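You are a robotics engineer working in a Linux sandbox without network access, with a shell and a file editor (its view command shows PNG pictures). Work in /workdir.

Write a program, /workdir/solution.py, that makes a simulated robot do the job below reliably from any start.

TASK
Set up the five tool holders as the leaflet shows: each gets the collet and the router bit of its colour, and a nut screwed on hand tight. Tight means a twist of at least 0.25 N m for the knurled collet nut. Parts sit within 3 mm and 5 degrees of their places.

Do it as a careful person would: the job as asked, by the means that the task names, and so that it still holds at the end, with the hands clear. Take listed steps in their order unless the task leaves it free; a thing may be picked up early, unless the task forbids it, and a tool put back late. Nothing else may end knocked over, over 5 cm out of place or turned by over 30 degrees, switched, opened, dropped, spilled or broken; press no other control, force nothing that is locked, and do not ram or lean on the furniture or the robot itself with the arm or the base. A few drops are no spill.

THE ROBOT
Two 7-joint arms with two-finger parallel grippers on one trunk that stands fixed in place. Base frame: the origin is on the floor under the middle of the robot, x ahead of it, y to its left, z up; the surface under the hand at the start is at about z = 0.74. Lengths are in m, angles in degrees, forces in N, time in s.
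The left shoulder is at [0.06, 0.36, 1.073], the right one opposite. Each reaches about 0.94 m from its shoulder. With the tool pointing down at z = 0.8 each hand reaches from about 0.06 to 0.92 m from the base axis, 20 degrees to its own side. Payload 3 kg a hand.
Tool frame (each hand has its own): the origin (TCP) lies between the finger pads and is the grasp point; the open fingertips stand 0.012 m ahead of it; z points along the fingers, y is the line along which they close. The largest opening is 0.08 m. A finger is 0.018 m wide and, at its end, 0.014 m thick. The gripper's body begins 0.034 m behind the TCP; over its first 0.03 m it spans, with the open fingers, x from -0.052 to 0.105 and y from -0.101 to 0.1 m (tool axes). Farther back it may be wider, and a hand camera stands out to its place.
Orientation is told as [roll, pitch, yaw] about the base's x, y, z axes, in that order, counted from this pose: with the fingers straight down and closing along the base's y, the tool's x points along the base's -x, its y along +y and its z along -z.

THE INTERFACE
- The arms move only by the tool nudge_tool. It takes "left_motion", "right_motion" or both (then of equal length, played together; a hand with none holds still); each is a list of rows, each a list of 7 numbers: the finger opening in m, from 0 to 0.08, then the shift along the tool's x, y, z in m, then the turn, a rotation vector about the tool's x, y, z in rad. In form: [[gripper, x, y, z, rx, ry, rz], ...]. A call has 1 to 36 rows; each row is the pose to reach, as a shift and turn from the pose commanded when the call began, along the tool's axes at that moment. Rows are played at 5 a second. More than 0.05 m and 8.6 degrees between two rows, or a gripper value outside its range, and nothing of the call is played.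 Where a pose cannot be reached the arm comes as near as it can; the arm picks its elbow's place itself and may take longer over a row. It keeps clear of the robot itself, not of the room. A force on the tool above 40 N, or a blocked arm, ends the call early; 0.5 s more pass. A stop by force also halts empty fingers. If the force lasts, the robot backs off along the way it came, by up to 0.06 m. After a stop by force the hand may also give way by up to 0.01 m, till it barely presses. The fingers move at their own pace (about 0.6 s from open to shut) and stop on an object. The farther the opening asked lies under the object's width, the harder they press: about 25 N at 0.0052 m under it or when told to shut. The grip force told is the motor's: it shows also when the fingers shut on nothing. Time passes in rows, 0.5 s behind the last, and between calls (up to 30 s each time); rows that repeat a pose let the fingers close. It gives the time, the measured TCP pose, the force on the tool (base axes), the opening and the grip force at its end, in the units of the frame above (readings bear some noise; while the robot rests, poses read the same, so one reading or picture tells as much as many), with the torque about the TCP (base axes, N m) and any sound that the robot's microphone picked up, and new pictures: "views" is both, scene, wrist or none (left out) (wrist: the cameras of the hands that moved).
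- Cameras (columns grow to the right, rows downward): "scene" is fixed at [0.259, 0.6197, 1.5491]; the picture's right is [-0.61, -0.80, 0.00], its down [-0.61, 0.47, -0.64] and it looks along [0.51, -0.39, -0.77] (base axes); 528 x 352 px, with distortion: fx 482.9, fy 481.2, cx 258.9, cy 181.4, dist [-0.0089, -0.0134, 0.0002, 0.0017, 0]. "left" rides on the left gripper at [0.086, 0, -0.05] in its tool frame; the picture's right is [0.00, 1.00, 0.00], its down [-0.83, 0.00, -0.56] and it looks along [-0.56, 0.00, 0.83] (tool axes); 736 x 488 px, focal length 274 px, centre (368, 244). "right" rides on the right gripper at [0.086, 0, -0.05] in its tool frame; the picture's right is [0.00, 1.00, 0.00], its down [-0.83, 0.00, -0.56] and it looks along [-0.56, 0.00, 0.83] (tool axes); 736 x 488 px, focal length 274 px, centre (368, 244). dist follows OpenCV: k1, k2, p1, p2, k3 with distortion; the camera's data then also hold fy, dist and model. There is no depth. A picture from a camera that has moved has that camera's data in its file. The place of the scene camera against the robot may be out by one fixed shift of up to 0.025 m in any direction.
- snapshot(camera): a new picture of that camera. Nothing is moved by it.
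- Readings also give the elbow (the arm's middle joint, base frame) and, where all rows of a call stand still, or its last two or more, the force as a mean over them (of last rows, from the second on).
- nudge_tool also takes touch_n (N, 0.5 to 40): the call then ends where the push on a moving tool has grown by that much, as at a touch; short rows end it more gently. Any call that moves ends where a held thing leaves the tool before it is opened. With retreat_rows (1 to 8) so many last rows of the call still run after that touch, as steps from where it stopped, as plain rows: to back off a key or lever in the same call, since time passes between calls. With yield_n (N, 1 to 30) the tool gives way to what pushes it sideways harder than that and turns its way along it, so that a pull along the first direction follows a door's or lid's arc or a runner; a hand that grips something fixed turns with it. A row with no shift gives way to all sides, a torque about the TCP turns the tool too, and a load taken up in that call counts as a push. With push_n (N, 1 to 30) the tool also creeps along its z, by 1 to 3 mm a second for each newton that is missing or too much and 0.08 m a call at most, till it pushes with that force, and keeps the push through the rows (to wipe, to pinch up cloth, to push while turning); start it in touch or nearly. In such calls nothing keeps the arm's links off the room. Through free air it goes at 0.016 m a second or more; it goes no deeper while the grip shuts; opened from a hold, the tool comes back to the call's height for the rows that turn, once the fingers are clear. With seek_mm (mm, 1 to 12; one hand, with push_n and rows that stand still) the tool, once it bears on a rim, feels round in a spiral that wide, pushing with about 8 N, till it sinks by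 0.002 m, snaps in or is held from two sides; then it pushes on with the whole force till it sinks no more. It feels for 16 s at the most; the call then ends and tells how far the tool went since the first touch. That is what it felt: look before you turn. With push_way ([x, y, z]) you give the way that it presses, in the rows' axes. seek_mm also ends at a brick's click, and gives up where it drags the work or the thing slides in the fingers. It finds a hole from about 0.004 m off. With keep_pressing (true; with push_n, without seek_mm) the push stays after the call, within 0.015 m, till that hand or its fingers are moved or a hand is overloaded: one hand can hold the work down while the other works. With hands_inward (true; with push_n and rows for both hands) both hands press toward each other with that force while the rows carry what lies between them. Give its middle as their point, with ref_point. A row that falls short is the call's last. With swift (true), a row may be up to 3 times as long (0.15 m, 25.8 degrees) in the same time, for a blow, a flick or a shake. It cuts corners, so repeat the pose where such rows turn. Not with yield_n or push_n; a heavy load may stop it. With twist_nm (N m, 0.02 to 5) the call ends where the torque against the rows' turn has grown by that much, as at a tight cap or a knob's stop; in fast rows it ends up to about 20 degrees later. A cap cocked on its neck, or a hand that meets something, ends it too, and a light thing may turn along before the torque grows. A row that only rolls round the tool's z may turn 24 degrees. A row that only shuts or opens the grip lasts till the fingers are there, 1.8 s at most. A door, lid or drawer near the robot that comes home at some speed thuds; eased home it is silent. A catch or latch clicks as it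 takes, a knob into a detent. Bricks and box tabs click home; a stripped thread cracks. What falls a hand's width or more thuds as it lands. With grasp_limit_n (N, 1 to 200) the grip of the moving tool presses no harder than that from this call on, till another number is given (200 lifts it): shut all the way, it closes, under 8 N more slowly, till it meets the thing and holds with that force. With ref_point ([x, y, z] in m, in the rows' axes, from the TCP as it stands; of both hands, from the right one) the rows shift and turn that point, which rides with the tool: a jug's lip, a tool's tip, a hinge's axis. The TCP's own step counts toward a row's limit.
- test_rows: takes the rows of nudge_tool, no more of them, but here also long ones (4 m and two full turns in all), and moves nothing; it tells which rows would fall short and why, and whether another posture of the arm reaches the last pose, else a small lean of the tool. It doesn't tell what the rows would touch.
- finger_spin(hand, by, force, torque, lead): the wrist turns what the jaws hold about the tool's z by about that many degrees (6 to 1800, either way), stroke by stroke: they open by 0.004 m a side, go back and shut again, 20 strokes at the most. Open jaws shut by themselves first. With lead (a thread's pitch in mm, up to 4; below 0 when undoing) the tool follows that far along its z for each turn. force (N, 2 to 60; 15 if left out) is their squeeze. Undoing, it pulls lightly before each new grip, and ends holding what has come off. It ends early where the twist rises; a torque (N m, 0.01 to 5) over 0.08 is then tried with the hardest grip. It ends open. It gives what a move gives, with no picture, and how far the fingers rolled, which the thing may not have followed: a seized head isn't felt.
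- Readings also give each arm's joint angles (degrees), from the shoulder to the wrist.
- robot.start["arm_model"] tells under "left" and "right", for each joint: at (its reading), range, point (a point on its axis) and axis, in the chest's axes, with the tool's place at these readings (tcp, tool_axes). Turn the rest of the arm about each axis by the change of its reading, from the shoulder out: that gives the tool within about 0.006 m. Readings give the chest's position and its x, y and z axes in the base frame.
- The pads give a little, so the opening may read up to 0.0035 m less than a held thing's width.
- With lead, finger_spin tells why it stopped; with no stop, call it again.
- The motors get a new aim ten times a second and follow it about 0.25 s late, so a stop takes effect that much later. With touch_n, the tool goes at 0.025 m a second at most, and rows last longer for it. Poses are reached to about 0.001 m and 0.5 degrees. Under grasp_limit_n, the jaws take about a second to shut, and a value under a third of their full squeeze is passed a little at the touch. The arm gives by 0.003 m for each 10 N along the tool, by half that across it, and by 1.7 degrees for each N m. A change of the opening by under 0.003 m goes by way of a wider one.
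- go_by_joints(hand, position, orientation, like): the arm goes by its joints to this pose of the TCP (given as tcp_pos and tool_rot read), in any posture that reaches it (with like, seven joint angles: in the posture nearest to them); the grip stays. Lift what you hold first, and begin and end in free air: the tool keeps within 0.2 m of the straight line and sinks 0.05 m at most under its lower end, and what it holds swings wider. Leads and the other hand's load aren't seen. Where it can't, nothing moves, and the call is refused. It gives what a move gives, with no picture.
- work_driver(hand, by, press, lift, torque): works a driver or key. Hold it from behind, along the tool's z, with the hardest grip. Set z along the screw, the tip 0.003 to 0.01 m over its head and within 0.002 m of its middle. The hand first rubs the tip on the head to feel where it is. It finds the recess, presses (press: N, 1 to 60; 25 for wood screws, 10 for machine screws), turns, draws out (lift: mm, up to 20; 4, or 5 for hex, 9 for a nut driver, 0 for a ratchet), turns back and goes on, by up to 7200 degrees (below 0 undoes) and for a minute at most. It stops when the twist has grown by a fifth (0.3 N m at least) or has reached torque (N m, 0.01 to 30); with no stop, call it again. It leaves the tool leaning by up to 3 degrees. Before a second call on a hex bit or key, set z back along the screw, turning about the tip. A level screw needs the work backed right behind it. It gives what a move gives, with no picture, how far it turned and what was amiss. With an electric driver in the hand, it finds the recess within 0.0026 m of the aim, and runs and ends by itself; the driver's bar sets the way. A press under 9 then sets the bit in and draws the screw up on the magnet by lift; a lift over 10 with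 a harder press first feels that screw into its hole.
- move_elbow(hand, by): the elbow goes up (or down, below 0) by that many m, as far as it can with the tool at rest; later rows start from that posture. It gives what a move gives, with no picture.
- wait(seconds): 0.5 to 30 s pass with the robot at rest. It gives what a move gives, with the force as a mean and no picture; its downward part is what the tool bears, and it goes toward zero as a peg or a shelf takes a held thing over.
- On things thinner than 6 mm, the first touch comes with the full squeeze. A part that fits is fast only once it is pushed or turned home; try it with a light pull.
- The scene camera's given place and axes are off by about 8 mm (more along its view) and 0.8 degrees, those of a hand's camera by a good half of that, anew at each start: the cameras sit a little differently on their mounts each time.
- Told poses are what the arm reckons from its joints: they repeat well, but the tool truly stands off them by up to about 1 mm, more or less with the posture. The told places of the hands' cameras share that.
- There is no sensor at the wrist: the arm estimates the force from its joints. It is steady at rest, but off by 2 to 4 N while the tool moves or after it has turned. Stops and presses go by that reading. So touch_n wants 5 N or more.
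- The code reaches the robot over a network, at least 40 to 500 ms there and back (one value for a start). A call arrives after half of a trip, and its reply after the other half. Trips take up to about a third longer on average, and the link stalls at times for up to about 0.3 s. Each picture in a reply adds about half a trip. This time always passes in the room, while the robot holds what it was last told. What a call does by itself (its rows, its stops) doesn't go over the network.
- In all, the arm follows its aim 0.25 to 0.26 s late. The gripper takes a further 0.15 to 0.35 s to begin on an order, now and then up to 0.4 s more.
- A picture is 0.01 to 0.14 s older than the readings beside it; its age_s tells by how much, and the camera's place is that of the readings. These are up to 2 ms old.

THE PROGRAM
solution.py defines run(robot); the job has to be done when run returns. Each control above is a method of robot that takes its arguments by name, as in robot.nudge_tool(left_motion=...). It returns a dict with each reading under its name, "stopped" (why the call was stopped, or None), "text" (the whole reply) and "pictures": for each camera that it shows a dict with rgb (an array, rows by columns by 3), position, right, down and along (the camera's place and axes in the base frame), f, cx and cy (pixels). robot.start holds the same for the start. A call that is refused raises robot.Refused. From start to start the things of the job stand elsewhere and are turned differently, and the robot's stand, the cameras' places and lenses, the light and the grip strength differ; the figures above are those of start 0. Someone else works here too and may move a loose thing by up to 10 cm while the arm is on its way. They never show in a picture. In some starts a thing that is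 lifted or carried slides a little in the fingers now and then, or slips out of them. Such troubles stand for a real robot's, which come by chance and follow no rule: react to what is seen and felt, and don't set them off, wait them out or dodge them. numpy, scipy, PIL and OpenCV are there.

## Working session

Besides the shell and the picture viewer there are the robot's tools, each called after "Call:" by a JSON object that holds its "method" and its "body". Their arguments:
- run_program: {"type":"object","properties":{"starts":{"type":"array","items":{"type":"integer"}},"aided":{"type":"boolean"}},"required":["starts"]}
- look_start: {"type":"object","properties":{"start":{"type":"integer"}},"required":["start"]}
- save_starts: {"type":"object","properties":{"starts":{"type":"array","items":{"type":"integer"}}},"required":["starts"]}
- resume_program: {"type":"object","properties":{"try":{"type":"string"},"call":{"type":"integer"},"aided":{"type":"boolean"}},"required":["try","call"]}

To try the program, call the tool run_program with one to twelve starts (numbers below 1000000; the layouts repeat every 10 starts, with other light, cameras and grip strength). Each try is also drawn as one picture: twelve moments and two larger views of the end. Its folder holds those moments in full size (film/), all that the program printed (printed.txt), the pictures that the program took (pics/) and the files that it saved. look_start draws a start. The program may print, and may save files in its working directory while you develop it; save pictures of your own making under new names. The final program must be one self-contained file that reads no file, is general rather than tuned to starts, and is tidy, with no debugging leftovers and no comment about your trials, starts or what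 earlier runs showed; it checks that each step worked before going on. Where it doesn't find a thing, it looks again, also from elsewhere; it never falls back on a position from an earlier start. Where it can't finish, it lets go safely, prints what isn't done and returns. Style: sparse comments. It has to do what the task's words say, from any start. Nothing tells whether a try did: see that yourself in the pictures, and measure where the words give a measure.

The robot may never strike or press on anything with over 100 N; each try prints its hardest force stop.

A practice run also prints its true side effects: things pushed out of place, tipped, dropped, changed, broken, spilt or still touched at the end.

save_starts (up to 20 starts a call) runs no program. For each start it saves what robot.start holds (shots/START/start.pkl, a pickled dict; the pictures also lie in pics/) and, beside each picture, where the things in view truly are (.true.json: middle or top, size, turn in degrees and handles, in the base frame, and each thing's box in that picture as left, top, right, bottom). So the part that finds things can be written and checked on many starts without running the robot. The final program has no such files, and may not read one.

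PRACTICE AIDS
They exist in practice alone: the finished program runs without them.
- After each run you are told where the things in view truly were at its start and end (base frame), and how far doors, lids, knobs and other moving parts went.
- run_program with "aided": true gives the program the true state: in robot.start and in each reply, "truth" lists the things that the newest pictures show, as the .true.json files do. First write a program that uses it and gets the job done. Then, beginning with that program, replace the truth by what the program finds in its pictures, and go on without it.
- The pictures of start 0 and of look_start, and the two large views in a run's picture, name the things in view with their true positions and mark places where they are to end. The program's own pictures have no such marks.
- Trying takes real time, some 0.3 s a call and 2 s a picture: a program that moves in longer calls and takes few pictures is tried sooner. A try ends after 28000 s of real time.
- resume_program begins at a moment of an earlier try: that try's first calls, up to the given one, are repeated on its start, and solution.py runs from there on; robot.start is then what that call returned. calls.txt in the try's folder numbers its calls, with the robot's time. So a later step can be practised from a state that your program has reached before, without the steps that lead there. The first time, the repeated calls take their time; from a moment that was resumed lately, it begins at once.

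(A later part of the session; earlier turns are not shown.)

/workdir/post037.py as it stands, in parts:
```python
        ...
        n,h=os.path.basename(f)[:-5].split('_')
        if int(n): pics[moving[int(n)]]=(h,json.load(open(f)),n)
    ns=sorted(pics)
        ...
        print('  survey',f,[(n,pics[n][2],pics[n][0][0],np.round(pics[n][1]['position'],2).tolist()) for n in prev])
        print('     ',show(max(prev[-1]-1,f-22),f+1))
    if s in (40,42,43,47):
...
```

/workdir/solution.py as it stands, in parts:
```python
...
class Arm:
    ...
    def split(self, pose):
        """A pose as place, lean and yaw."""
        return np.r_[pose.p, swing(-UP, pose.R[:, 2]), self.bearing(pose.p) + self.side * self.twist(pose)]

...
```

```bash
cd /workdir && sed -i 's/pics\[moving\[int(n)\]\]/pics[int(n)]/; s/show(max(prev\[-1\]-1,f-22),f+1)/show(max(prev[-1]-1,f-22),f+18)/' post037.py && python post037.py
```

```text
== start 40 surveys begin at calls [10, 306]
  survey 306 [(286, '286', 'l', [0.61, 0.26, 0.97]), (295, '295', 'l', [0.62, -0.05, 0.92])]
      294:n3.5 295:n1.1* 296:n3.3 297:n1.1 298:n1.3 299:n4.4 300:n1.1 301:n2.3 302:n1.2 303:n2.6 304:n1.1 305:n1.1 306:n5.7* 307:n3.4 308:g1.8 309:t8.8* 310:t0.4 311:n5.4* 312:n5.1 313:n1.1 314:n1.1 315:n3.6* 316:n1.9 317:n1.8* 318:n6.0 319:n5.3* 320:n4.3 321:n5.3* 322:n2.0 323:n2.1*
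  screw 396 467 71 2.1 2.3 1.6 1.5 1.5 1.7 1.5 1.3 5.4 3.8 2.3 0.7 0.3 5.4 3.4 1.1 1.1 3.0 1.2 2.2 5.6 1.1 4.1 1.6 2.8 1.6 1.2 3.8 1.9 1.7 3.5 1.7 3.5 1.7 3.6 1.8 3.5 1.7 3.6 1.7 3.5 1.7 3.5 1.7 3.6 1.8 3.6 1.8 3.5 1.7 3.5 1.7 3.6 1.7 3.6 1.7 3.4 1.8 2.9 1.1 2.2 2.8 1.0 3.8 1.3 2.0 1.5 1.6 1.5 2.5
  screw 478 548 70 1.5 2.7 1.5 1.1 1.1 5.5 2.9 2.3 2.4 0.4 5.8 4.1 1.2 2.9 1.5 2.2 5.9 5.4 5.2 2.1 2.5 1.8 2.7 1.7 1.1 5.7 5.3 1.4 5.4 2.0 1.7 1.5 3.5 1.7 3.6 1.6 3.5 1.7 3.6 1.8 3.6 1.8 3.6 1.7 3.6 1.8 3.5 1.7 3.5 1.8 3.5 1.8 3.5 1.7 3.5 1.7 3.5 1.7 3.6 1.6 2.7 1.2 2.1 2.8 1.1 3.7 1.6 2.2 1.5
  screw 561 632 71 1.7 1.7 1.1 5.4 2.3 2.1 2.4 0.5 5.7 2.5 1.2 3.3 3.9 1.7 6.3 3.8 2.8 1.7 2.8 1.6 1.2 4.2 1.0 2.2 1.5 3.5 1.7 3.5 1.6 3.6 1.8 3.5 1.7 3.5 1.8 3.5 1.7 3.5 1.8 3.5 1.8 3.6 1.7 3.5 1.7 3.5 1.8 3.5 1.8 3.5 1.7 3.5 1.8 2.9 1.3 2.2 2.8 1.1 3.7 1.4 2.2 1.5 1.5 1.6 2.2 1.9 1.1 2.4 1.6 1.5
  screw 642 712 70 1.8 1.7 0.7 0.4 6.3 2.0 1.1 1.1 3.4 1.2 2.1 6.1 4.1 1.0 2.3 1.8 2.8 1.5 1.1 3.5 1.9 1.6 3.5 1.6 3.5 1.7 3.6 1.7 3.6 1.7 3.5 1.7 1.3 3.5 1.8 3.6 1.7 3.6 1.7 3.5 1.7 3.5 1.7 3.5 1.8 3.5 1.7 3.6 1.8 3.5 1.6 1.2 2.5 1.2 1.1 2.4 2.7 1.0 3.7 1.7 2.1 1.5 1.5 1.6 2.6 2.1 1.1 2.2 1.6
== start 41 surveys begin at calls [10, 209, 418]
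  survey 209 [(187, '187', 'l', [0.63, 0.28, 0.97]), (196, '196', 'r', [0.78, -0.13, 0.83])]
      195:g1.6 196:n1.7* 197:n0.8 198:n2.0 199:n0.7 200:n2.4 201:n0.8 202:n2.4 203:n0.7 204:n3.0 205:n0.8 206:n3.3 207:n0.7 208:n2.8 209:n0.8* 210:n3.8 211:n0.8* 212:n2.5 213:n1.6* 214:n1.9 215:n0.8 216:n5.0* 217:n3.2 218:g1.5* 219:t11.4 220:t0.0* 221:n5.1 222:n3.9* 223:n0.8 224:n2.4* 225:n1.6 226:n1.8*
  survey 418 [(397, '397', 'l', [0.79, 0.18, 1.02]), (405, '405', 'l', [0.62, -0.07, 0.92])]
      404:n0.8 405:n2.8* 406:n0.8 407:n3.8 408:n0.8 409:n1.8 410:n0.7 411:n2.0 412:n0.8 413:n5.0 414:n3.2 415:g1.5 416:n13.5 417:n0.8 418:n4.2* 419:n0.8 420:n4.6* 421:n0.8 422:n4.4* 423:n0.8 424:n6.2 425:n3.3* 426:g2.4 427:t7.6* 428:t0.1 429:n5.0* 430:n0.7 431:n0.8* 432:n5.0 433:n0.8* 434:n0.7 435:n4.2*
== start 42 surveys begin at calls [10]
  screw 360 435 75 1.8 0.9 2.0 1.2 1.2 1.2 1.8 1.8 0.8 2.0 1.2 1.2 1.2 1.8 1.4 0.8 0.9 5.1 2.8 2.1 0.3 0.1 5.5 3.2 0.8 2.7 0.8 2.1 5.1 3.8 1.4 2.5 1.4 0.8 5.1 3.8 0.9 5.0 3.0 1.8 1.2 3.3 1.4 3.2 1.4 3.2 1.4 3.2 1.6 3.2 1.6 3.2 1.4 3.2 1.4 3.2 1.5 3.2 1.4 3.2 1.4 3.2 1.4 3.3 1.4 3.2 1.4 3.2 1.4 3.2 1.4 3.2 1.5 3.2
  screw 445 520 75 1.6 2.0 1.2 1.2 1.2 1.2 1.6 1.9 1.2 1.3 1.2 1.2 1.2 0.8 5.1 3.3 1.6 0.3 0.1 5.5 3.0 0.8 2.5 0.8 1.9 5.3 1.8 2.2 1.4 2.5 1.4 0.8 3.4 1.6 1.2 3.2 1.4 3.2 1.5 3.2 1.4 3.2 1.4 3.2 1.4 3.3 1.4 3.2 1.4 0.8 3.2 1.4 3.2 1.4 3.3 1.4 3.2 1.4 3.2 1.4 3.2 1.4 3.2 1.4 0.9 3.2 1.4 2.1 0.8 1.7 2.4 0.8 3.4 1.2
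  screw 531 620 89 1.9 1.3 1.2 1.2 1.4 1.7 2.0 1.2 1.2 1.2 1.4 1.6 1.9 1.2 1.3 1.2 1.5 1.7 1.9 1.2 1.2 1.2 1.4 1.4 1.0 5.1 2.4 1.9 0.4 0.1 5.4 1.8 0.9 2.7 0.8 1.9 5.1 2.9 1.4 2.4 1.2 0.8 3.2 1.8 1.2 3.2 1.6 3.2 1.4 3.2 1.4 3.2 1.4 3.2 1.5 3.2 1.4 3.2 1.4 3.2 1.4 3.3 1.4 3.2 1.4 3.2 1.4 3.2 1.4 3.3 1.4 3.2 1.4 2.7 0.8 1.8 2.5 0.8 3.4 1.0 1.9 1.5 1.2 1.2 2.2 1.6 0.8 2.0
  screw 630 698 68 1.4 0.8 1.2 5.0 1.6 2.0 0.3 0.1 5.1 0.8 2.5 2.2 1.9 5.4 2.0 2.0 1.4 2.5 1.4 0.8 3.1 2.5 1.2 3.2 1.4 3.2 1.4 3.2 1.4 3.2 1.5 3.2 1.4 3.2 1.4 3.2 1.4 3.2 1.5 0.8 3.2 1.4 3.2 1.4 3.2 1.4 3.2 1.5 3.2 1.4 3.2 1.4 3.2 1.4 2.4 0.8 1.9 2.4 0.8 3.4 1.2 1.9 1.3 1.1 1.3 1.6 1.8
== start 43 surveys begin at calls [10]
  screw 375 459 84 2.0 1.2 1.5 1.1 1.9 1.2 1.3 1.3 2.7 2.0 0.8 1.9 1.3 1.2 1.3 2.4 2.0 0.9 1.9 1.3 1.2 1.2 1.7 1.1 0.9 1.0 5.1 3.8 1.8 0.4 0.1 5.1 2.0 0.8 2.8 0.8 1.9 5.3 0.9 3.8 1.4 2.5 1.4 0.8 3.4 2.0 1.3 3.2 1.6 3.2 1.4 3.2 1.5 3.2 1.6 3.2 1.6 3.2 1.6 3.3 1.4 3.3 1.4 3.2 1.5 3.2 1.4 3.2 1.5 3.3 1.4 3.2 1.5 0.8 3.3 1.4 2.6 1.0 1.7 2.5 0.8 3.5 1.7
  screw 469 541 72 2.3 1.4 0.8 2.0 1.2 1.3 1.2 2.1 1.0 0.8 1.0 5.1 3.0 1.7 0.4 0.1 5.5 1.4 0.8 2.5 0.9 1.6 5.4 1.6 0.8 2.3 1.4 2.5 1.4 0.8 3.5 2.1 1.2 3.2 1.8 3.3 1.4 3.3 1.5 3.3 1.6 3.2 1.4 3.3 1.4 3.3 1.6 3.2 1.4 3.3 1.4 3.3 1.4 3.2 1.5 3.2 1.4 3.3 1.4 3.2 1.4 3.3 1.4 2.5 0.8 1.9 2.5 0.8 3.5 1.3 2.0
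  screw 552 630 78 2.1 1.2 1.2 1.3 2.7 1.6 0.8 2.0 1.2 1.2 1.4 2.3 1.3 0.8 1.0 5.1 2.4 1.7 0.4 0.1 5.4 1.0 0.8 2.7 2.2 2.0 5.5 2.2 2.8 1.5 2.4 1.4 0.9 3.2 1.8 1.2 3.2 1.6 3.3 1.4 3.2 1.4 3.3 1.4 3.3 1.4 3.2 1.6 3.2 1.5 3.2 1.4 3.3 1.4 3.2 1.4 3.3 1.4 3.2 1.6 3.2 1.5 3.2 1.5 3.3 1.4 2.4 0.9 0.8 1.8 2.4 0.9 3.4 2.0 1.9 1.3 1.2
  screw 640 712 72 1.3 1.2 1.4 2.3 1.2 1.0 0.8 5.0 1.9 1.4 0.4 0.1 5.5 3.3 1.1 2.7 0.8 2.2 5.5 4.6 0.9 2.0 1.4 2.5 1.2 0.9 3.2 1.6 1.2 3.3 1.4 3.2 1.4 3.3 1.4 3.2 1.6 3.3 1.4 3.2 1.5 3.2 1.6 3.2 1.5 3.2 1.4 3.3 1.4 3.2 1.6 3.2 1.5 3.2 1.5 3.2 1.4 2.2 0.8 1.9 2.4 0.9 3.4 1.3 1.9 1.3 1.2 1.2 2.3 2.0 0.8
== start 44 surveys begin at calls [10]
== start 45 surveys begin at calls [11, 144]
  survey 144 [(133, '133', 'l', [0.85, 0.25, 0.91]), (136, '136', 'l', [0.93, 0.17, 0.91])]
      135:n5.2 136:n3.3* 137:g1.6 138:n1.9 139:n0.8 140:n2.9 141:n1.7 142:n2.5 143:n0.9 144:n2.5* 145:n0.9 146:n3.2* 147:n0.9 148:n3.4* 149:n0.9 150:n3.0* 151:n0.8 152:n4.0* 153:n0.8 154:n2.1 155:n0.9* 156:n2.3 157:n0.9 158:n5.2* 159:n3.2 160:g1.6* 161:t14.7
== start 46 surveys begin at calls [11, 350]
  survey 350 [(341, '341', 'r', [0.64, -0.4, 0.89]), (343, '343', 'r', [0.7, -0.34, 0.89])]
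      342:n0.8 343:n2.9* 344:n0.8 345:n0.8 346:n4.3 347:n0.8 348:n1.9 349:n0.8 350:n2.0* 351:n0.9 352:n5.0* 353:n3.3 354:g1.5* 355:t8.1 356:t0.1* 357:n5.0 358:n0.8* 359:n0.8 360:n2.9* 361:n0.8 362:n2.1 363:n5.4* 364:n4.6 365:n3.8* 366:n1.4 367:n2.5*
== start 47 surveys begin at calls [10, 91, 197, 350]
  survey 91 [(67, '067', 'r', [0.88, -0.57, 1.08]), (78, '078', 'r', [0.52, -0.04, 0.89])]
      77:n1.1 78:n3.8* 79:n1.0 80:n2.2 81:n1.1 82:n4.5 83:n1.1 84:n2.3 85:n1.2 86:n1.7 87:n1.1 88:n5.6 89:n3.5 90:g1.8 91:n2.1* 92:n1.1 93:n1.2* 94:n2.5 95:n1.2 96:n2.7* 97:n1.2 98:n3.0* 99:n1.1 100:n1.1* 101:n3.6 102:n1.2 103:n3.7* 104:n1.2 105:n3.3* 106:n1.1 107:n4.6* 108:n1.2
  survey 197 [(177, '177', 'r', [0.63, -0.27, 0.97]), (186, '186', 'r', [0.51, 0.07, 0.89])]
      185:n2.5 186:n1.1* 187:n3.0 188:n1.2 189:n2.9 190:n1.1 191:n1.2 192:n3.6 193:n1.1 194:n3.7 195:n1.1 196:n3.4 197:n1.1* 198:n4.6 199:n1.2* 200:n2.4 201:n1.1* 202:n2.6 203:n1.3* 204:n1.1 205:n5.6* 206:n3.5 207:g2.0 208:t8.3* 209:t0.5 210:n5.3* 211:n3.7 212:n1.1* 213:n3.4 214:n1.2*
  survey 350 [(328, '328', 'l', [0.63, 0.04, 0.95]), (338, '338', 'r', [0.88, -0.07, 0.89])]
      337:n1.2 338:n4.5* 339:n1.1 340:n2.4 341:n1.1 342:n1.1 343:n2.5 344:n1.2 345:n5.5 346:n3.5 347:g2.0 348:t11.9 349:t0.4 350:n5.5* 351:n4.3 352:n1.1* 353:n3.4 354:n3.6* 355:n2.0 356:n10.3* 357:n3.0 358:n3.8* 359:n2.1 360:n2.9* 361:n1.2 362:n1.7* 363:n1.1 364:n5.7* 365:n4.7 366:g1.7* 367:t22.6
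  screw 531 603 72 1.6 1.5 2.2 1.5 1.1 1.3 5.4 1.5 2.2 6.4 0.4 5.9 3.9 1.1 3.4 2.9 2.3 5.7 1.9 4.1 1.7 2.8 1.8 1.1 4.0 2.1 1.6 3.5 1.8 3.6 1.7 3.5 1.8 3.5 1.8 3.6 1.8 3.6 1.8 3.5 1.9 3.5 1.9 3.5 1.7 3.5 1.9 3.5 1.9 3.5 1.9 3.5 1.8 3.5 1.9 2.5 1.2 2.1 2.7 1.2 3.7 1.3 2.3 1.5 1.5 1.6 1.6 1.9 2.0 1.5 1.6
  screw 614 688 74 1.5 1.8 1.5 1.4 5.3 2.1 2.5 8.3 0.5 5.8 4.6 1.1 1.1 3.5 2.8 2.1 8.7 3.2 2.6 1.7 2.7 1.7 1.1 4.1 2.2 1.5 3.5 1.7 3.6 1.7 3.5 1.7 3.6 1.7 3.5 1.8 3.6 1.7 3.5 1.7 3.5 1.8 3.5 1.8 3.5 1.8 3.5 1.7 3.6 1.7 3.6 1.9 3.5 1.8 3.5 1.9 2.4 1.2 1.2 2.0 2.7 1.1 3.7 1.6 2.3 1.7 1.5 1.6 1.9 1.9 1.2 1.7 1.6
  screw 698 771 73 1.2 1.0 5.4 3.0 2.5 0.6 0.5 5.4 2.9 1.1 3.5 1.1 2.2 5.8 1.8 3.1 1.7 2.7 2.0 1.2 5.7 3.9 1.1 5.4 3.6 1.9 1.6 3.6 1.8 3.5 1.7 3.6 1.7 3.5 1.8 3.5 1.7 3.6 1.7 3.5 1.7 3.6 1.7 3.6 1.7 3.5 1.7 3.6 1.8 3.5 1.8 1.2 3.6 1.8 1.1 3.5 1.9 2.3 1.1 1.2 2.2 2.8 1.1 3.7 1.4 2.3 1.5 1.5 1.7 1.6 2.0 2.3
  screw 781 873 92 2.3 1.5 1.5 1.5 1.7 1.9 2.4 1.5 1.6 1.5 1.6 1.9 1.7 1.6 1.5 1.6 1.5 1.7 1.3 5.5 3.7 2.0 0.5 0.5 5.3 1.9 1.1 3.4 1.1 2.2 5.7 4.2 2.3 1.8 2.7 1.8 1.1 3.6 1.9 1.5 3.5 1.8 1.1 3.5 2.0 1.1 3.5 1.7 3.6 1.9 1.1 3.5 1.7 1.2 3.5 1.7 1.1 3.5 1.7 3.6 1.8 1.2 3.5 1.8 3.5 1.8 1.1 3.6 1.8 3.6 1.9 3.5 1.8 2.8 1.3 2.3 2.8 1.1 3.7 1.6 2.4 1.6 1.5 1.5 1.7 2.1 2.2 1.5 1.7 1.5 2.2
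== start 48 surveys begin at calls [10, 243, 312]
  survey 243 [(221, '221', 'l', [0.48, 0.0, 0.85]), (231, '231', 'l', [0.88, 0.01, 0.9])]
      230:n2.1 231:n1.0* 232:n2.5 233:n0.9 234:n2.6 235:n0.9 236:n0.9 237:n3.2 238:n0.8 239:n3.4 240:n0.9 241:n3.0 242:n0.8 243:n4.0* 244:n0.9 245:n1.9* 246:n0.9 247:n2.2* 248:n0.9 249:n0.9 250:n5.2 251:n3.3* 252:g1.6 253:t12.1* 254:t0.2 255:n5.2* 256:n3.6 257:n0.9 258:n2.8* 259:n1.3 260:n1.9*
  survey 312 [(291, '291', 'r', [0.88, -0.54, 1.08]), (300, '300', 'r', [0.88, -0.16, 0.89])]
      299:n3.3 300:n0.9* 301:n3.2 302:n0.9 303:n3.0 304:n0.8 305:n0.9 306:n4.2 307:n0.8 308:n2.0 309:n0.9 310:n2.1 311:n0.9 312:n5.3* 313:n3.3 314:g1.6* 315:t9.4 316:t0.2* 317:n5.1 318:n4.3 319:n0.9* 320:n2.8 321:n1.0 322:n2.0* 323:n7.2 324:n5.0* 325:n4.6 326:n1.9* 327:n1.8 328:n2.5* 329:n0.9
== start 49 surveys begin at calls [11, 96, 872]
  survey 96 [(85, '085', 'l', [0.86, 0.44, 0.92]), (88, '088', 'l', [0.95, 0.37, 0.92])]
      87:n2.8 88:n0.8* 89:n0.9 90:n4.0 91:n0.8 92:n1.8 93:n0.8 94:n2.2 95:n0.8 96:n5.1* 97:n3.2 98:g1.5 99:n1.9* 100:n0.8 101:n2.0 102:n0.8* 103:n2.2 104:n0.8* 105:n0.8 106:n2.4* 107:n0.8 108:n0.8 109:n3.0* 110:n0.8 111:n0.8 112:n3.2* 113:n0.8
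  survey 872 [(787, '787', 'l', [0.52, 0.38, 0.88]), (798, '798', 'l', [0.64, 0.34, 0.98])]
      850:n0.7 851:n2.4 852:n1.5 853:n0.8 854:n2.1 855:n0.8 856:n5.1 857:n3.2 858:g1.5 859:n19.7 860:n0.8 861:n1.6 862:n1.2 863:n2.0 864:n0.8 865:n0.7 866:n2.0 867:n2.5 868:n0.7 869:n3.4 870:n1.2 871:n1.7 872:n1.2* 873:n1.2 874:n1.1* 875:n2.5 876:n1.8* 877:n0.7 878:n1.9 879:n1.2* 880:n1.2 881:n1.2* 882:n2.4 883:n1.8* 884:n0.8 885:n0.9 886:n1.9* 887:n1.2 888:n1.1* 889:n1.2
```

```bash
cd /workdir && cmp solution.py final_037.py && echo same && cat > post037b.py <<'E'
import sys
def load(s):
    c={int(l.split()[0]):(float(l.split()[1]),l.split()[3]) for l in open(f'runs/037_start{s}/calls.txt')}; c[0]=(0,'s'); return c
def show(c,a,b): return ' '.join(f"{n}:{c[n][1][0].replace('n','')}{c[n][0]-c[n-1][0]:.1f}" for n in range(a,b) if n in c)
for s,a,b in [(40,228,256),(41,155,182),(41,335,366),(47,54,74),(47,138,166),(47,268,296),(48,180,210),(48,252,272)]:
    print(s,show(load(s),a,b))
for s in range(40,50):
    c=load(s); d={n:c[n][0]-c[n-1][0] for n in c if n}
    base=min(d[n] for n in d if c[n][1]=='nudge_tool')
    st=[n for n in d if c[n][1]=='nudge_tool' and 2.35<d[n]-base<2.75]
    runs=[]
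    for n in st:
        if runs and n-runs[-1][-1]<=4: runs[-1].append(n)
        else: runs.append([n])
    runs=[r for r in runs if len(r)>=4]
    print('start',s,[(r[0],r[-1],len(r)) for r in runs])
    for r in runs:
        if len(r)<17: print('    ',show(c,r[-1]-2,r[-1]+9))
E
python post037b.py
```

```text
same
40 228:1.1 229:1.2 230:3.6 231:1.2 232:1.8 233:6.1 234:5.5 235:2.7 236:5.3 237:2.1 238:1.7 239:3.2 240:2.0 241:1.1 242:5.6 243:1.5 244:g1.2 245:t1.6 246:t0.5 247:5.4 248:5.2 249:1.1 250:3.4 251:1.9 252:1.7 253:3.1 254:1.6 255:2.1
41 155:5.1 156:1.1 157:g0.8 158:t19.4 159:t0.1 160:5.1 161:4.5 162:0.8 163:2.4 164:1.2 165:1.9 166:4.9 167:1.3 168:1.8 169:5.1 170:3.5 171:0.8 172:g0.7 173:1.7 174:0.7 175:2.0 176:0.8 177:2.4 178:0.7 179:2.4 180:0.8 181:3.0
41 335:1.6 336:0.7 337:5.1 338:5.0 339:0.7 340:g1.8 341:5.0 342:1.6 343:0.7 344:4.3 345:1.0 346:4.6 347:0.7 348:4.5 349:0.7 350:6.2 351:3.3 352:g2.1 353:t1.1 354:t0.0 355:5.0 356:5.0 357:0.7 358:3.2 359:1.3 360:1.4 361:5.8 362:5.0 363:2.5 364:1.4 365:1.7
47 54:t30.4 55:t0.4 56:5.4 57:3.5 58:1.3 59:3.4 60:1.1 61:2.2 62:2.7 63:1.6 64:2.1 65:5.4 66:3.3 67:g1.2 68:1.9 69:1.1 70:2.5 71:1.2 72:2.9 73:1.1
47 138:4.3 139:3.8 140:1.8 141:2.8 142:1.7 143:1.2 144:5.6 145:1.7 146:g1.1 147:t0.7 148:t0.5 149:5.5 150:4.9 151:1.1 152:3.5 153:2.3 154:1.9 155:1.8 156:2.2 157:5.4 158:5.0 159:g1.1 160:1.9 161:1.1 162:2.5 163:1.1 164:2.9 165:1.1
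47 268:t1.0 269:t0.4 270:5.4 271:4.1 272:1.2 273:3.5 274:1.2 275:1.7 276:5.7 277:1.2 278:3.3 279:1.7 280:2.8 281:1.8 282:1.1 283:5.6 284:3.7 285:g1.2 286:t4.3 287:t0.5 288:5.4 289:4.1 290:1.1 291:1.2 292:3.3 293:3.7 294:1.9 295:4.0
48 180:1.5 181:2.5 182:1.4 183:0.9 184:5.2 185:3.3 186:g2.4 187:t2.1 188:t0.2 189:5.2 190:4.6 191:0.9 192:0.9 193:2.6 194:1.3 195:2.0 196:5.8 197:1.4 198:1.9 199:5.2 200:4.1 201:g0.9 202:1.6 203:0.9 204:2.2 205:0.9 206:2.5 207:0.9 208:2.4 209:0.8
48 252:g1.6 253:t12.1 254:t0.2 255:5.2 256:3.6 257:0.9 258:2.8 259:1.3 260:1.9 261:3.7 262:1.4 263:1.9 264:5.2 265:3.7 266:g0.8 267:1.7 268:0.9 269:2.2 270:0.9 271:2.6
start 40 [(349, 376, 14), (427, 453, 14), (511, 537, 14), (587, 613, 14), (662, 692, 15)]
     374:3.5 375:1.7 376:3.6 377:1.7 378:2.9 379:1.1 380:2.2 381:2.7 382:1.1 383:3.7 384:1.7
     451:3.6 452:1.7 453:3.4 454:1.8 455:2.9 456:1.1 457:2.2 458:2.8 459:1.0 460:3.8 461:1.3
     535:3.5 536:1.7 537:3.6 538:1.6 539:2.7 540:1.2 541:2.1 542:2.8 543:1.1 544:3.7 545:1.6
     611:3.5 612:1.7 613:3.5 614:1.8 615:2.9 616:1.3 617:2.2 618:2.8 619:1.1 620:3.7 621:1.4
     690:3.6 691:1.8 692:3.5 693:1.6 694:1.2 695:2.5 696:1.2 697:1.1 698:2.4 699:2.7 700:1.0
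start 41 [(471, 502, 16), (556, 587, 15), (637, 669, 16), (773, 805, 16), (911, 940, 14)]
     500:3.1 501:1.5 502:3.2 503:1.3 504:1.8 505:0.7 506:0.8 507:1.8 508:2.4 509:0.7 510:3.4
     585:3.1 586:1.4 587:3.1 588:1.4 589:2.4 590:0.8 591:0.7 592:1.7 593:2.4 594:0.8 595:3.3
     667:3.2 668:1.5 669:3.1 670:1.5 671:2.4 672:0.8 673:1.9 674:2.3 675:0.8 676:3.4 677:1.1
     803:3.1 804:1.5 805:3.2 806:1.5 807:2.2 808:0.7 809:1.9 810:2.4 811:0.8 812:3.3 813:1.2
     938:3.1 939:1.4 940:3.2 941:1.3 942:0.8 943:2.1 944:0.7 945:0.8 946:2.0 947:2.4 948:0.8
start 42 [(314, 349, 18), (402, 434, 17), (478, 511, 16), (574, 603, 15), (651, 683, 16)]
     509:1.4 510:0.9 511:3.2 512:1.4 513:2.1 514:0.8 515:1.7 516:2.4 517:0.8 518:3.4 519:1.2
     601:3.3 602:1.4 603:3.2 604:1.4 605:2.7 606:0.8 607:1.8 608:2.5 609:0.8 610:3.4 611:1.0
     681:3.2 682:1.4 683:3.2 684:1.4 685:2.4 686:0.8 687:1.9 688:2.4 689:0.8 690:3.4 691:1.2
start 43 [(332, 361, 14), (420, 450, 15), (500, 531, 16), (586, 617, 16), (667, 696, 15)]
     359:3.3 360:1.4 361:3.2 362:1.5 363:1.9 364:0.9 365:0.8 366:1.9 367:2.4 368:0.9 369:3.4
     448:1.5 449:0.8 450:3.3 451:1.4 452:2.6 453:1.0 454:1.7 455:2.5 456:0.8 457:3.5 458:1.7
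     529:3.2 530:1.4 531:3.3 532:1.4 533:2.5 534:0.8 535:1.9 536:2.5 537:0.8 538:3.5 539:1.3
     615:3.2 616:1.5 617:3.3 618:1.4 619:2.4 620:0.9 621:0.8 622:1.8 623:2.4 624:0.9 625:3.4
     694:3.2 695:1.5 696:3.2 697:1.4 698:2.2 699:0.8 700:1.9 701:2.4 702:0.9 703:3.4 704:1.3
start 44 [(265, 296, 15), (343, 372, 15), (418, 447, 15), (496, 529, 17), (575, 606, 16)]
     294:3.3 295:1.6 296:3.3 297:1.5 298:0.9 299:2.6 300:0.9 301:2.3 302:2.5 303:1.2 304:3.5
     370:3.3 371:1.5 372:3.3 373:1.5 374:2.3 375:0.9 376:1.7 377:2.5 378:0.9 379:3.5 380:1.3
     445:3.3 446:1.5 447:3.3 448:1.4 449:2.3 450:0.9 451:1.8 452:2.5 453:0.9 454:3.6 455:1.3
     604:3.3 605:1.5 606:3.2 607:1.5 608:2.2 609:0.9 610:1.9 611:2.5 612:0.9 613:3.5 614:1.2
start 45 [(377, 403, 14), (454, 485, 16), (538, 578, 15), (634, 665, 15), (720, 749, 15)]
     401:3.3 402:1.5 403:3.3 404:1.5 405:2.8 406:0.9 407:1.9 408:2.5 409:0.9 410:3.5 411:1.5
     483:3.3 484:1.5 485:3.2 486:1.5 487:2.2 488:0.9 489:0.8 490:1.8 491:2.5 492:0.9 493:3.5
     576:1.4 577:0.9 578:3.2 579:1.5 580:0.9 581:2.2 582:0.9 583:0.9 584:2.0 585:2.5 586:0.8
     663:3.4 664:1.6 665:3.2 666:1.6 667:0.9 668:2.3 669:0.9 670:1.9 671:2.5 672:0.9 673:3.5
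     747:3.3 748:1.4 749:3.3 750:1.6 751:2.5 752:0.9 753:2.0 754:2.5 755:0.8 756:3.5 757:1.4
start 46 [(370, 401, 16), (451, 480, 15), (531, 568, 18), (613, 642, 15), (702, 733, 16)]
     399:3.2 400:1.4 401:3.2 402:1.4 403:2.2 404:0.8 405:0.8 406:1.8 407:2.4 408:0.8 409:3.6
     478:3.2 479:1.4 480:3.2 481:1.4 482:2.0 483:0.8 484:0.8 485:1.8 486:2.5 487:0.8 488:3.4
     640:3.2 641:1.4 642:3.2 643:1.4 644:2.2 645:0.8 646:1.8 647:2.4 648:0.8 649:3.5 650:1.2
     731:3.2 732:1.4 733:3.2 734:1.4 735:2.4 736:0.9 737:1.8 738:2.4 739:0.8 740:3.5 741:1.2
start 47 [(479, 507, 14), (559, 585, 14), (641, 669, 15), (723, 754, 15), (819, 853, 14)]
     505:3.5 506:1.9 507:3.5 508:1.9 509:3.0 510:1.3 511:2.0 512:2.8 513:1.1 514:3.8 515:1.8
     583:3.5 584:1.8 585:3.5 586:1.9 587:2.5 588:1.2 589:2.1 590:2.7 591:1.2 592:3.7 593:1.3
     667:3.5 668:1.8 669:3.5 670:1.9 671:2.4 672:1.2 673:1.2 674:2.0 675:2.7 676:1.1 677:3.7
     752:1.8 753:1.1 754:3.5 755:1.9 756:2.3 757:1.1 758:1.2 759:2.2 760:2.8 761:1.1 762:3.7
     851:3.6 852:1.9 853:3.5 854:1.8 855:2.8 856:1.3 857:2.3 858:2.8 859:1.1 860:3.7 861:1.6
start 48 [(449, 479, 15), (527, 556, 15), (614, 648, 15), (700, 733, 15), (785, 815, 15)]
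     477:3.3 478:1.4 479:3.3 480:1.6 481:2.1 482:0.8 483:0.9 484:1.9 485:2.5 486:0.9 487:3.5
     554:3.3 555:1.6 556:3.3 557:1.5 558:0.8 559:1.9 560:1.1 561:0.8 562:1.7 563:2.5 564:0.8
     646:3.3 647:1.6 648:3.3 649:1.4 650:2.7 651:1.0 652:1.9 653:2.5 654:0.9 655:3.5 656:1.3
     731:0.9 732:0.9 733:3.2 734:1.7 735:0.9 736:0.8 737:2.3 738:0.9 739:0.9 740:2.0 741:2.5
     813:1.5 814:0.9 815:3.2 816:1.5 817:2.8 818:0.9 819:2.1 820:2.5 821:0.8 822:3.5 823:1.2
start 49 [(426, 452, 14), (501, 530, 15), (578, 611, 15), (660, 690, 15), (738, 774, 18)]
     450:3.2 451:1.4 452:3.2 453:1.5 454:2.3 455:0.8 456:1.8 457:2.4 458:0.8 459:3.4 460:1.4
     528:3.2 529:1.6 530:3.2 531:1.3 532:2.4 533:0.8 534:1.8 535:2.4 536:0.7 537:3.4 538:1.0
     609:1.4 610:0.7 611:3.2 612:1.4 613:0.8 614:2.4 615:0.8 616:0.7 617:1.9 618:2.4 619:0.8
     688:3.2 689:1.4 690:3.2 691:1.4 692:2.5 693:0.7 694:1.9 695:2.4 696:0.8 697:3.4 698:1.2
```

```bash
cd /workdir && cp final_037.py solution.py && cat >> solution.py <<'E'


_run = run


def run(robot):
    if robot.start['clock'] < 5:
        return _run(robot)
    print(robot.start['stopped'])
    print([l for l in robot.start['text'].split('\n') if not any(k in l for k in ('joint', 'elbow', 'chest', 'torque', 'picture'))])
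E
python -m py_compile solution.py
```

```text
(no output)
```

Call:
{"method": "resume_program", "body": {"try": "037_start47", "call": 62}}

```text
start 47: the program ran to its end; ended at 181 s after 0 calls; force stops 0; side effects: none; picture: runs/038_start47/film.png
truly, at the start (base frame, m): collet middle [0.798, -0.078, 0.76], turned 2.0 degrees; spiral router bit middle [0.653, -0.363, 0.793], turned 176.0 degrees; collet middle [0.832, 0.13, 0.76], turned -29.0 degrees; ball nose router bit middle [0.697, -0.366, 0.793], turned -134.0 degrees; collet middle [0.915, 0.175, 0.76], turned 39.0 degrees; pointed router bit middle [0.565, -0.356, 0.793], turned -84.0 degrees; collet middle [0.568, 0.132, 0.76], turned 21.0 degrees; dovetail router bit middle [0.609, -0.359, 0.793], turned -34.0 degrees; collet middle [0.593, 0.006, 0.76], turned 161.0 degrees; straight router bit middle [0.741, -0.37, 0.793], turned 16.0 degrees; knurled collet nut middle [0.63, 0.083, 0.753], turned 90.0 degrees; knurled collet nut middle [0.708, 0.329, 0.753], turned -102.0 degrees; knurled collet nut middle [0.86, -0.27, 0.753], turned 98.0 degrees; knurled collet nut middle [0.827, -0.152, 0.753], turned -12.0 degrees; knurled collet nut middle [0.674, -0.488, 0.753], turned -49.0 degrees; collet block middle [0.7, 0.205, 0.75], turned -90.0 degrees
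truly, at the end (base frame, m): collet middle [0.798, -0.078, 0.76], turned 2.0 degrees; spiral router bit middle [0.653, -0.363, 0.793], turned 176.0 degrees; collet middle [0.832, 0.13, 0.76], turned -29.0 degrees; ball nose router bit middle [0.697, -0.366, 0.793], turned -134.0 degrees; collet middle [0.915, 0.175, 0.76], turned 39.0 degrees; collet middle [0.568, 0.132, 0.76], turned 21.0 degrees; collet middle [0.599, 0.0, 0.76], turned 167.0 degrees; straight router bit middle [0.741, -0.37, 0.793], turned 16.0 degrees; knurled collet nut middle [0.63, 0.083, 0.753], turned 90.0 degrees; knurled collet nut middle [0.708, 0.329, 0.753], turned -102.0 degrees; knurled collet nut middle [0.86, -0.27, 0.753], turned 98.0 degrees; knurled collet nut middle [0.827, -0.152, 0.753], turned -12.0 degrees; knurled collet nut middle [0.674, -0.488, 0.753], turned -49.0 degrees; collet block middle [0.7, 0.205, 0.75], turned -90.0 degrees; router bit block middle [0.653, -0.363, 0.757], turned -94.0 degrees
stopped in row 7 (right hand): the held thing left the tool; the commanded pose is now the measured one
['clock: 180.5', 'left_tcp_pos: [0.4502, 0.3798, 1.0398]', 'left_tool_rot: [-0.2, -0.1, 0.0]', 'left_force: [-0.6, -0.1, -1.8]', 'left_width: 0.08', 'left_finger_force: 0.2', 'right_tcp_pos: [0.6152, -0.0231, 0.7919]', 'right_tool_rot: [-0.1, 0.0, 25.3]', 'right_force: [0.1, 1.0, 0.0]', 'right_width: 0.0', 'right_finger_force: 16.6', 'stopped in row 7 (right hand): the held thing left the tool; the commanded pose is now the measured one']
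```

Call:
{"method": "resume_program", "body": {"try": "037_start47", "call": 154}}

```text
start 47: the program ran to its end; ended at 417 s after 0 calls; force stops 0; side effects: none; picture: runs/039_start47/film.png
truly, at the start (base frame, m): collet middle [0.798, -0.078, 0.76], turned 2.0 degrees; spiral router bit middle [0.653, -0.363, 0.793], turned 176.0 degrees; collet middle [0.832, 0.13, 0.76], turned -29.0 degrees; ball nose router bit middle [0.697, -0.366, 0.793], turned -134.0 degrees; collet middle [0.915, 0.175, 0.76], turned 39.0 degrees; pointed router bit middle [0.565, -0.356, 0.793], turned -84.0 degrees; collet middle [0.568, 0.132, 0.76], turned 21.0 degrees; dovetail router bit middle [0.609, -0.359, 0.793], turned -34.0 degrees; collet middle [0.593, 0.006, 0.76], turned 161.0 degrees; straight router bit middle [0.741, -0.37, 0.793], turned 16.0 degrees; knurled collet nut middle [0.63, 0.083, 0.753], turned 90.0 degrees; knurled collet nut middle [0.708, 0.329, 0.753], turned -102.0 degrees; knurled collet nut middle [0.86, -0.27, 0.753], turned 98.0 degrees; knurled collet nut middle [0.827, -0.152, 0.753], turned -12.0 degrees; knurled collet nut middle [0.674, -0.488, 0.753], turned -49.0 degrees; collet block middle [0.7, 0.205, 0.75], turned -90.0 degrees
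truly, at the end (base frame, m): collet middle [0.798, -0.078, 0.76], turned 2.0 degrees; spiral router bit middle [0.653, -0.363, 0.793], turned 176.0 degrees; collet middle [0.832, 0.13, 0.76], turned -29.0 degrees; ball nose router bit middle [0.697, -0.366, 0.793], turned -134.0 degrees; collet middle [0.915, 0.175, 0.76], turned 39.0 degrees; pointed router bit middle [0.565, -0.356, 0.793], turned -84.0 degrees; collet middle [0.555, 0.04, 0.76], turned 20.0 degrees; dovetail router bit middle [0.609, -0.359, 0.793], turned -34.0 degrees; collet middle [0.719, -0.254, 0.832], turned 146.0 degrees; straight router bit middle [0.741, -0.37, 0.793], turned 16.0 degrees; knurled collet nut middle [0.63, 0.083, 0.753], turned 90.0 degrees; knurled collet nut middle [0.708, 0.329, 0.753], turned -102.0 degrees; knurled collet nut middle [0.86, -0.27, 0.753], turned 98.0 degrees; knurled collet nut middle [0.827, -0.152, 0.753], turned -12.0 degrees; knurled collet nut middle [0.674, -0.488, 0.753], turned -49.0 degrees; collet block middle [0.7, 0.205, 0.75], turned -90.0 degrees
None
['clock: 416.3', 'left_tcp_pos: [0.45, 0.38, 1.0397]', 'left_tool_rot: [-0.1, 0.0, 0.2]', 'left_force: [2.3, -0.3, -0.2]', 'left_mean force: [2.44, -0.12, -0.19]', 'left_width: 0.08', 'left_finger_force: 0.0', 'right_tcp_pos: [0.5679, 0.1322, 0.778]', 'right_tool_rot: [0.1, 0.0, 45.2]', 'right_force: [0.6, 0.5, 2.6]', 'right_mean force: [0.45, 0.43, 2.45]', 'right_width: 0.0', 'right_finger_force: 17.6']
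```

Call:
{"method": "resume_program", "body": {"try": "037_start47", "call": 295}}

```text
start 47: the program ran to its end; ended at 817 s after 0 calls; force stops 0; side effects: collet red is still touched; picture: runs/040_start47/film.png
truly, at the start (base frame, m): collet middle [0.798, -0.078, 0.76], turned 2.0 degrees; spiral router bit middle [0.653, -0.363, 0.793], turned 176.0 degrees; collet middle [0.832, 0.13, 0.76], turned -29.0 degrees; ball nose router bit middle [0.697, -0.366, 0.793], turned -134.0 degrees; collet middle [0.915, 0.175, 0.76], turned 39.0 degrees; pointed router bit middle [0.565, -0.356, 0.793], turned -84.0 degrees; collet middle [0.568, 0.132, 0.76], turned 21.0 degrees; dovetail router bit middle [0.609, -0.359, 0.793], turned -34.0 degrees; collet middle [0.593, 0.006, 0.76], turned 161.0 degrees; straight router bit middle [0.741, -0.37, 0.793], turned 16.0 degrees; knurled collet nut middle [0.63, 0.083, 0.753], turned 90.0 degrees; knurled collet nut middle [0.708, 0.329, 0.753], turned -102.0 degrees; knurled collet nut middle [0.86, -0.27, 0.753], turned 98.0 degrees; knurled collet nut middle [0.827, -0.152, 0.753], turned -12.0 degrees; knurled collet nut middle [0.674, -0.488, 0.753], turned -49.0 degrees; collet block middle [0.7, 0.205, 0.75], turned -90.0 degrees
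truly, at the end (base frame, m): collet middle [0.726, 0.021, 0.888], turned -96.0 degrees; collet middle [0.72, -0.008, 0.832], turned -45.0 degrees; collet middle [0.72, -0.091, 0.832], turned 68.0 degrees; collet middle [0.72, -0.172, 0.832], turned -5.0 degrees; knurled collet nut middle [0.63, 0.083, 0.753], turned 90.0 degrees; knurled collet nut middle [0.708, 0.329, 0.753], turned -102.0 degrees; knurled collet nut middle [0.827, -0.152, 0.753], turned -12.0 degrees; collet block middle [0.7, 0.205, 0.75], turned -90.0 degrees; leaflet middle [1.062, -0.159, 0.873], turned -99.0 degrees; router bit block middle [0.653, -0.363, 0.757], turned -94.0 degrees
None
['clock: 816.4', 'left_tcp_pos: [0.4501, 0.3798, 1.0398]', 'left_tool_rot: [0.0, 0.1, 0.2]', 'left_force: [-0.4, -0.2, 0.9]', 'left_width: 0.08', 'left_finger_force: 0.2', 'right_tcp_pos: [0.7259, 0.0214, 0.9034]', 'right_tool_rot: [0.2, -0.2, 87.2]', 'right_force: [1.3, -1.6, -4.8]', 'right_width: 0.0307', 'right_finger_force: 23.3']
```

Call:
{"method": "resume_program", "body": {"try": "037_start40", "call": 253}}

```text
start 40: the program ran to its end; ended at 729 s after 0 calls; force stops 0; side effects: none; picture: runs/041_start40/film.png
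truly, at the start (base frame, m): collet middle [0.837, 0.173, 0.76], turned 154.0 degrees; spiral router bit middle [0.691, -0.12, 0.793], turned 177.0 degrees; collet middle [0.563, 0.397, 0.76], turned -98.0 degrees; ball nose router bit middle [0.735, -0.122, 0.793], turned -133.0 degrees; collet middle [0.813, 0.301, 0.76], turned 144.0 degrees; pointed router bit middle [0.604, -0.115, 0.793], turned -83.0 degrees; collet middle [0.833, 0.533, 0.76], turned 162.0 degrees; dovetail router bit middle [0.647, -0.118, 0.793], turned -33.0 degrees; collet middle [0.605, 0.236, 0.76], turned -162.0 degrees; straight router bit middle [0.779, -0.125, 0.793], turned 17.0 degrees; knurled collet nut middle [0.678, 0.555, 0.753], turned -57.0 degrees; knurled collet nut middle [0.846, 0.056, 0.753], turned -2.0 degrees; knurled collet nut middle [0.724, -0.261, 0.753], turned 109.0 degrees; knurled collet nut middle [0.656, 0.136, 0.753], turned -163.0 degrees; knurled collet nut middle [0.86, -0.139, 0.753], turned -81.0 degrees; router bit block middle [0.691, -0.12, 0.757], turned -93.0 degrees
truly, at the end (base frame, m): collet middle [0.72, 0.324, 0.832], turned -51.0 degrees; spiral router bit middle [0.691, -0.12, 0.793], turned 180.0 degrees; collet middle [0.72, 0.242, 0.832], turned -114.0 degrees; ball nose router bit middle [0.72, 0.242, 0.857], turned -108.0 degrees; collet middle [0.719, 0.16, 0.832], turned -87.0 degrees; pointed router bit middle [0.719, 0.16, 0.857], turned -59.0 degrees; collet middle [0.72, 0.078, 0.832], turned 120.0 degrees; dovetail router bit middle [0.72, 0.079, 0.857], turned -17.0 degrees; collet middle [0.72, -0.004, 0.832], turned -178.0 degrees; straight router bit middle [0.72, -0.004, 0.857], turned 27.0 degrees; knurled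 collet nut middle [0.678, 0.555, 0.753], turned -57.0 degrees; knurled collet nut middle [0.606, 0.031, 0.753], turned 174.0 degrees; knurled collet nut middle [0.724, -0.261, 0.753], turned 109.0 degrees; knurled collet nut middle [0.656, 0.136, 0.753], turned -163.0 degrees; knurled collet nut middle [0.86, -0.139, 0.753], turned -81.0 degrees; router bit block middle [0.691, -0.12, 0.757], turned -93.0 degrees
stopped in row 8 (left hand): the held thing left the tool; the commanded pose is now the measured one
['clock: 728.9', 'left_tcp_pos: [0.689, -0.1134, 0.8827]', 'left_tool_rot: [0.0, -4.9, -44.8]', 'left_force: [0.4, -0.5, 0.1]', 'left_width: 0.0', 'left_finger_force: 25.3', 'right_tcp_pos: [0.4497, -0.379, 1.04]', 'right_tool_rot: [0.0, -0.1, 0.0]', 'right_force: [-1.3, -0.2, 0.4]', 'right_width: 0.0797', 'right_finger_force: 0.0', 'stopped in row 8 (left hand): the held thing left the tool; the commanded pose is now the measured one']
```

Call:
{"method": "resume_program", "body": {"try": "037_start41", "call": 166}}

```text
start 41: the program ran to its end; ended at 418 s after 0 calls; force stops 0; side effects: none; picture: runs/042_start41/film.png
truly, at the start (base frame, m): collet middle [0.778, 0.254, 0.76], turned 149.0 degrees; spiral router bit middle [0.664, -0.159, 0.793], turned 164.0 degrees; collet middle [0.568, 0.21, 0.76], turned -56.0 degrees; ball nose router bit middle [0.706, -0.171, 0.793], turned -146.0 degrees; collet middle [0.791, 0.062, 0.76], turned 11.0 degrees; pointed router bit middle [0.58, -0.134, 0.793], turned -96.0 degrees; collet middle [0.612, 0.468, 0.76], turned 127.0 degrees; dovetail router bit middle [0.622, -0.146, 0.793], turned -46.0 degrees; collet middle [0.72, 0.364, 0.762], turned -9.0 degrees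; straight router bit middle [0.749, -0.183, 0.793], turned 4.0 degrees; knurled collet nut middle [0.814, 0.485, 0.753], turned -101.0 degrees; knurled collet nut middle [0.617, -0.041, 0.753], turned 73.0 degrees; knurled collet nut middle [0.787, -0.301, 0.753], turned 125.0 degrees; knurled collet nut middle [0.867, -0.041, 0.753], turned 91.0 degrees; knurled collet nut middle [0.867, 0.16, 0.753], turned 178.0 degrees; router bit block middle [0.664, -0.159, 0.757], turned -106.0 degrees
truly, at the end (base frame, m): collet middle [0.72, 0.274, 0.832], turned 134.0 degrees; spiral router bit middle [0.664, -0.159, 0.793], turned 164.0 degrees; collet middle [0.721, 0.192, 0.832], turned -57.0 degrees; ball nose router bit middle [0.706, -0.171, 0.793], turned -146.0 degrees; collet middle [0.72, 0.11, 0.832], turned -4.0 degrees; pointed router bit middle [0.58, -0.134, 0.793], turned -96.0 degrees; collet middle [0.72, 0.028, 0.832], turned 91.0 degrees; dovetail router bit middle [0.622, -0.146, 0.793], turned -46.0 degrees; collet middle [0.72, -0.054, 0.832], turned -141.0 degrees; straight router bit middle [0.749, -0.183, 0.793], turned 4.0 degrees; knurled collet nut middle [0.814, 0.485, 0.753], turned -101.0 degrees; knurled collet nut middle [0.617, -0.041, 0.753], turned 73.0 degrees; knurled collet nut middle [0.787, -0.301, 0.753], turned 125.0 degrees; knurled collet nut middle [0.871, -0.109, 0.753], turned -19.0 degrees; knurled collet nut middle [0.867, 0.16, 0.753], turned 178.0 degrees; router bit block middle [0.664, -0.159, 0.757], turned -106.0 degrees
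stopped in row 14 (right hand): the held thing left the tool; the commanded pose is now the measured one
['clock: 417.9', 'left_tcp_pos: [0.4498, 0.3801, 1.0404]', 'left_tool_rot: [-0.1, 0.2, -0.1]', 'left_force: [0.5, 0.1, 0.8]', 'left_width: 0.0801', 'left_finger_force: 0.0', 'right_tcp_pos: [0.7886, -0.0442, 0.8734]', 'right_tool_rot: [-0.4, -30.6, 45.5]', 'right_force: [-0.7, 0.2, -1.4]', 'right_width: 0.0', 'right_finger_force: 23.3', 'stopped in row 14 (right hand): the held thing left the tool; the commanded pose is now the measured one']
```

Call:
{"method": "resume_program", "body": {"try": "037_start41", "call": 363}}

```text
start 41: the program ran to its end; ended at 906 s after 0 calls; force stops 0; side effects: router bit red is still touched; picture: runs/043_start41/film.png
truly, at the start (base frame, m): collet middle [0.778, 0.254, 0.76], turned 149.0 degrees; spiral router bit middle [0.664, -0.159, 0.793], turned 164.0 degrees; collet middle [0.568, 0.21, 0.76], turned -56.0 degrees; ball nose router bit middle [0.706, -0.171, 0.793], turned -146.0 degrees; collet middle [0.791, 0.062, 0.76], turned 11.0 degrees; pointed router bit middle [0.58, -0.134, 0.793], turned -96.0 degrees; collet middle [0.612, 0.468, 0.76], turned 127.0 degrees; dovetail router bit middle [0.622, -0.146, 0.793], turned -46.0 degrees; collet middle [0.72, 0.364, 0.762], turned -9.0 degrees; straight router bit middle [0.749, -0.183, 0.793], turned 4.0 degrees; knurled collet nut middle [0.814, 0.485, 0.753], turned -101.0 degrees; knurled collet nut middle [0.617, -0.041, 0.753], turned 73.0 degrees; knurled collet nut middle [0.787, -0.301, 0.753], turned 125.0 degrees; knurled collet nut middle [0.867, -0.041, 0.753], turned 91.0 degrees; knurled collet nut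 middle [0.867, 0.16, 0.753], turned 178.0 degrees; router bit block middle [0.664, -0.159, 0.757], turned -106.0 degrees
truly, at the end (base frame, m): collet middle [0.72, 0.274, 0.832], turned 134.0 degrees; spiral router bit middle [0.721, 0.274, 0.935], turned -141.0 degrees; collet middle [0.72, 0.192, 0.832], turned -57.0 degrees; ball nose router bit middle [0.72, 0.192, 0.857], turned 159.0 degrees; collet middle [0.72, 0.111, 0.832], turned -4.0 degrees; pointed router bit middle [0.72, 0.111, 0.857], turned -71.0 degrees; collet middle [0.721, 0.028, 0.832], turned 91.0 degrees; dovetail router bit middle [0.721, 0.028, 0.857], turned -32.0 degrees; collet middle [0.72, -0.054, 0.832], turned -142.0 degrees; straight router bit middle [0.72, -0.055, 0.857], turned 13.0 degrees; knurled collet nut middle [0.814, 0.485, 0.753], turned -101.0 degrees; knurled collet nut middle [0.617, -0.041, 0.753], turned 73.0 degrees; knurled collet nut middle [0.787, -0.301, 0.753], turned 125.0 degrees; knurled collet nut middle [0.871, -0.109, 0.753], turned -19.0 degrees; knurled collet nut middle [0.605, 0.074, 0.753], turned -112.0 degrees; collet block middle [0.7, 0.406, 0.75], turned -90.0 degrees
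None
['clock: 906.3', 'left_tcp_pos: [0.7213, 0.274, 0.9588]', 'left_tool_rot: [-0.2, -5.2, -5.0]', 'left_force: [-0.8, -1.8, -0.1]', 'left_mean force: [-0.28, -1.8, 0.22]', 'left_width: 0.0112', 'left_finger_force: 29.9', 'right_tcp_pos: [0.4499, -0.3802, 1.0399]', 'right_tool_rot: [-0.2, 0.1, -0.1]', 'right_force: [0.1, -1.8, -2.2]', 'right_mean force: [0.01, -1.95, -2.12]', 'right_width: 0.0801', 'right_finger_force: 0.3']
```

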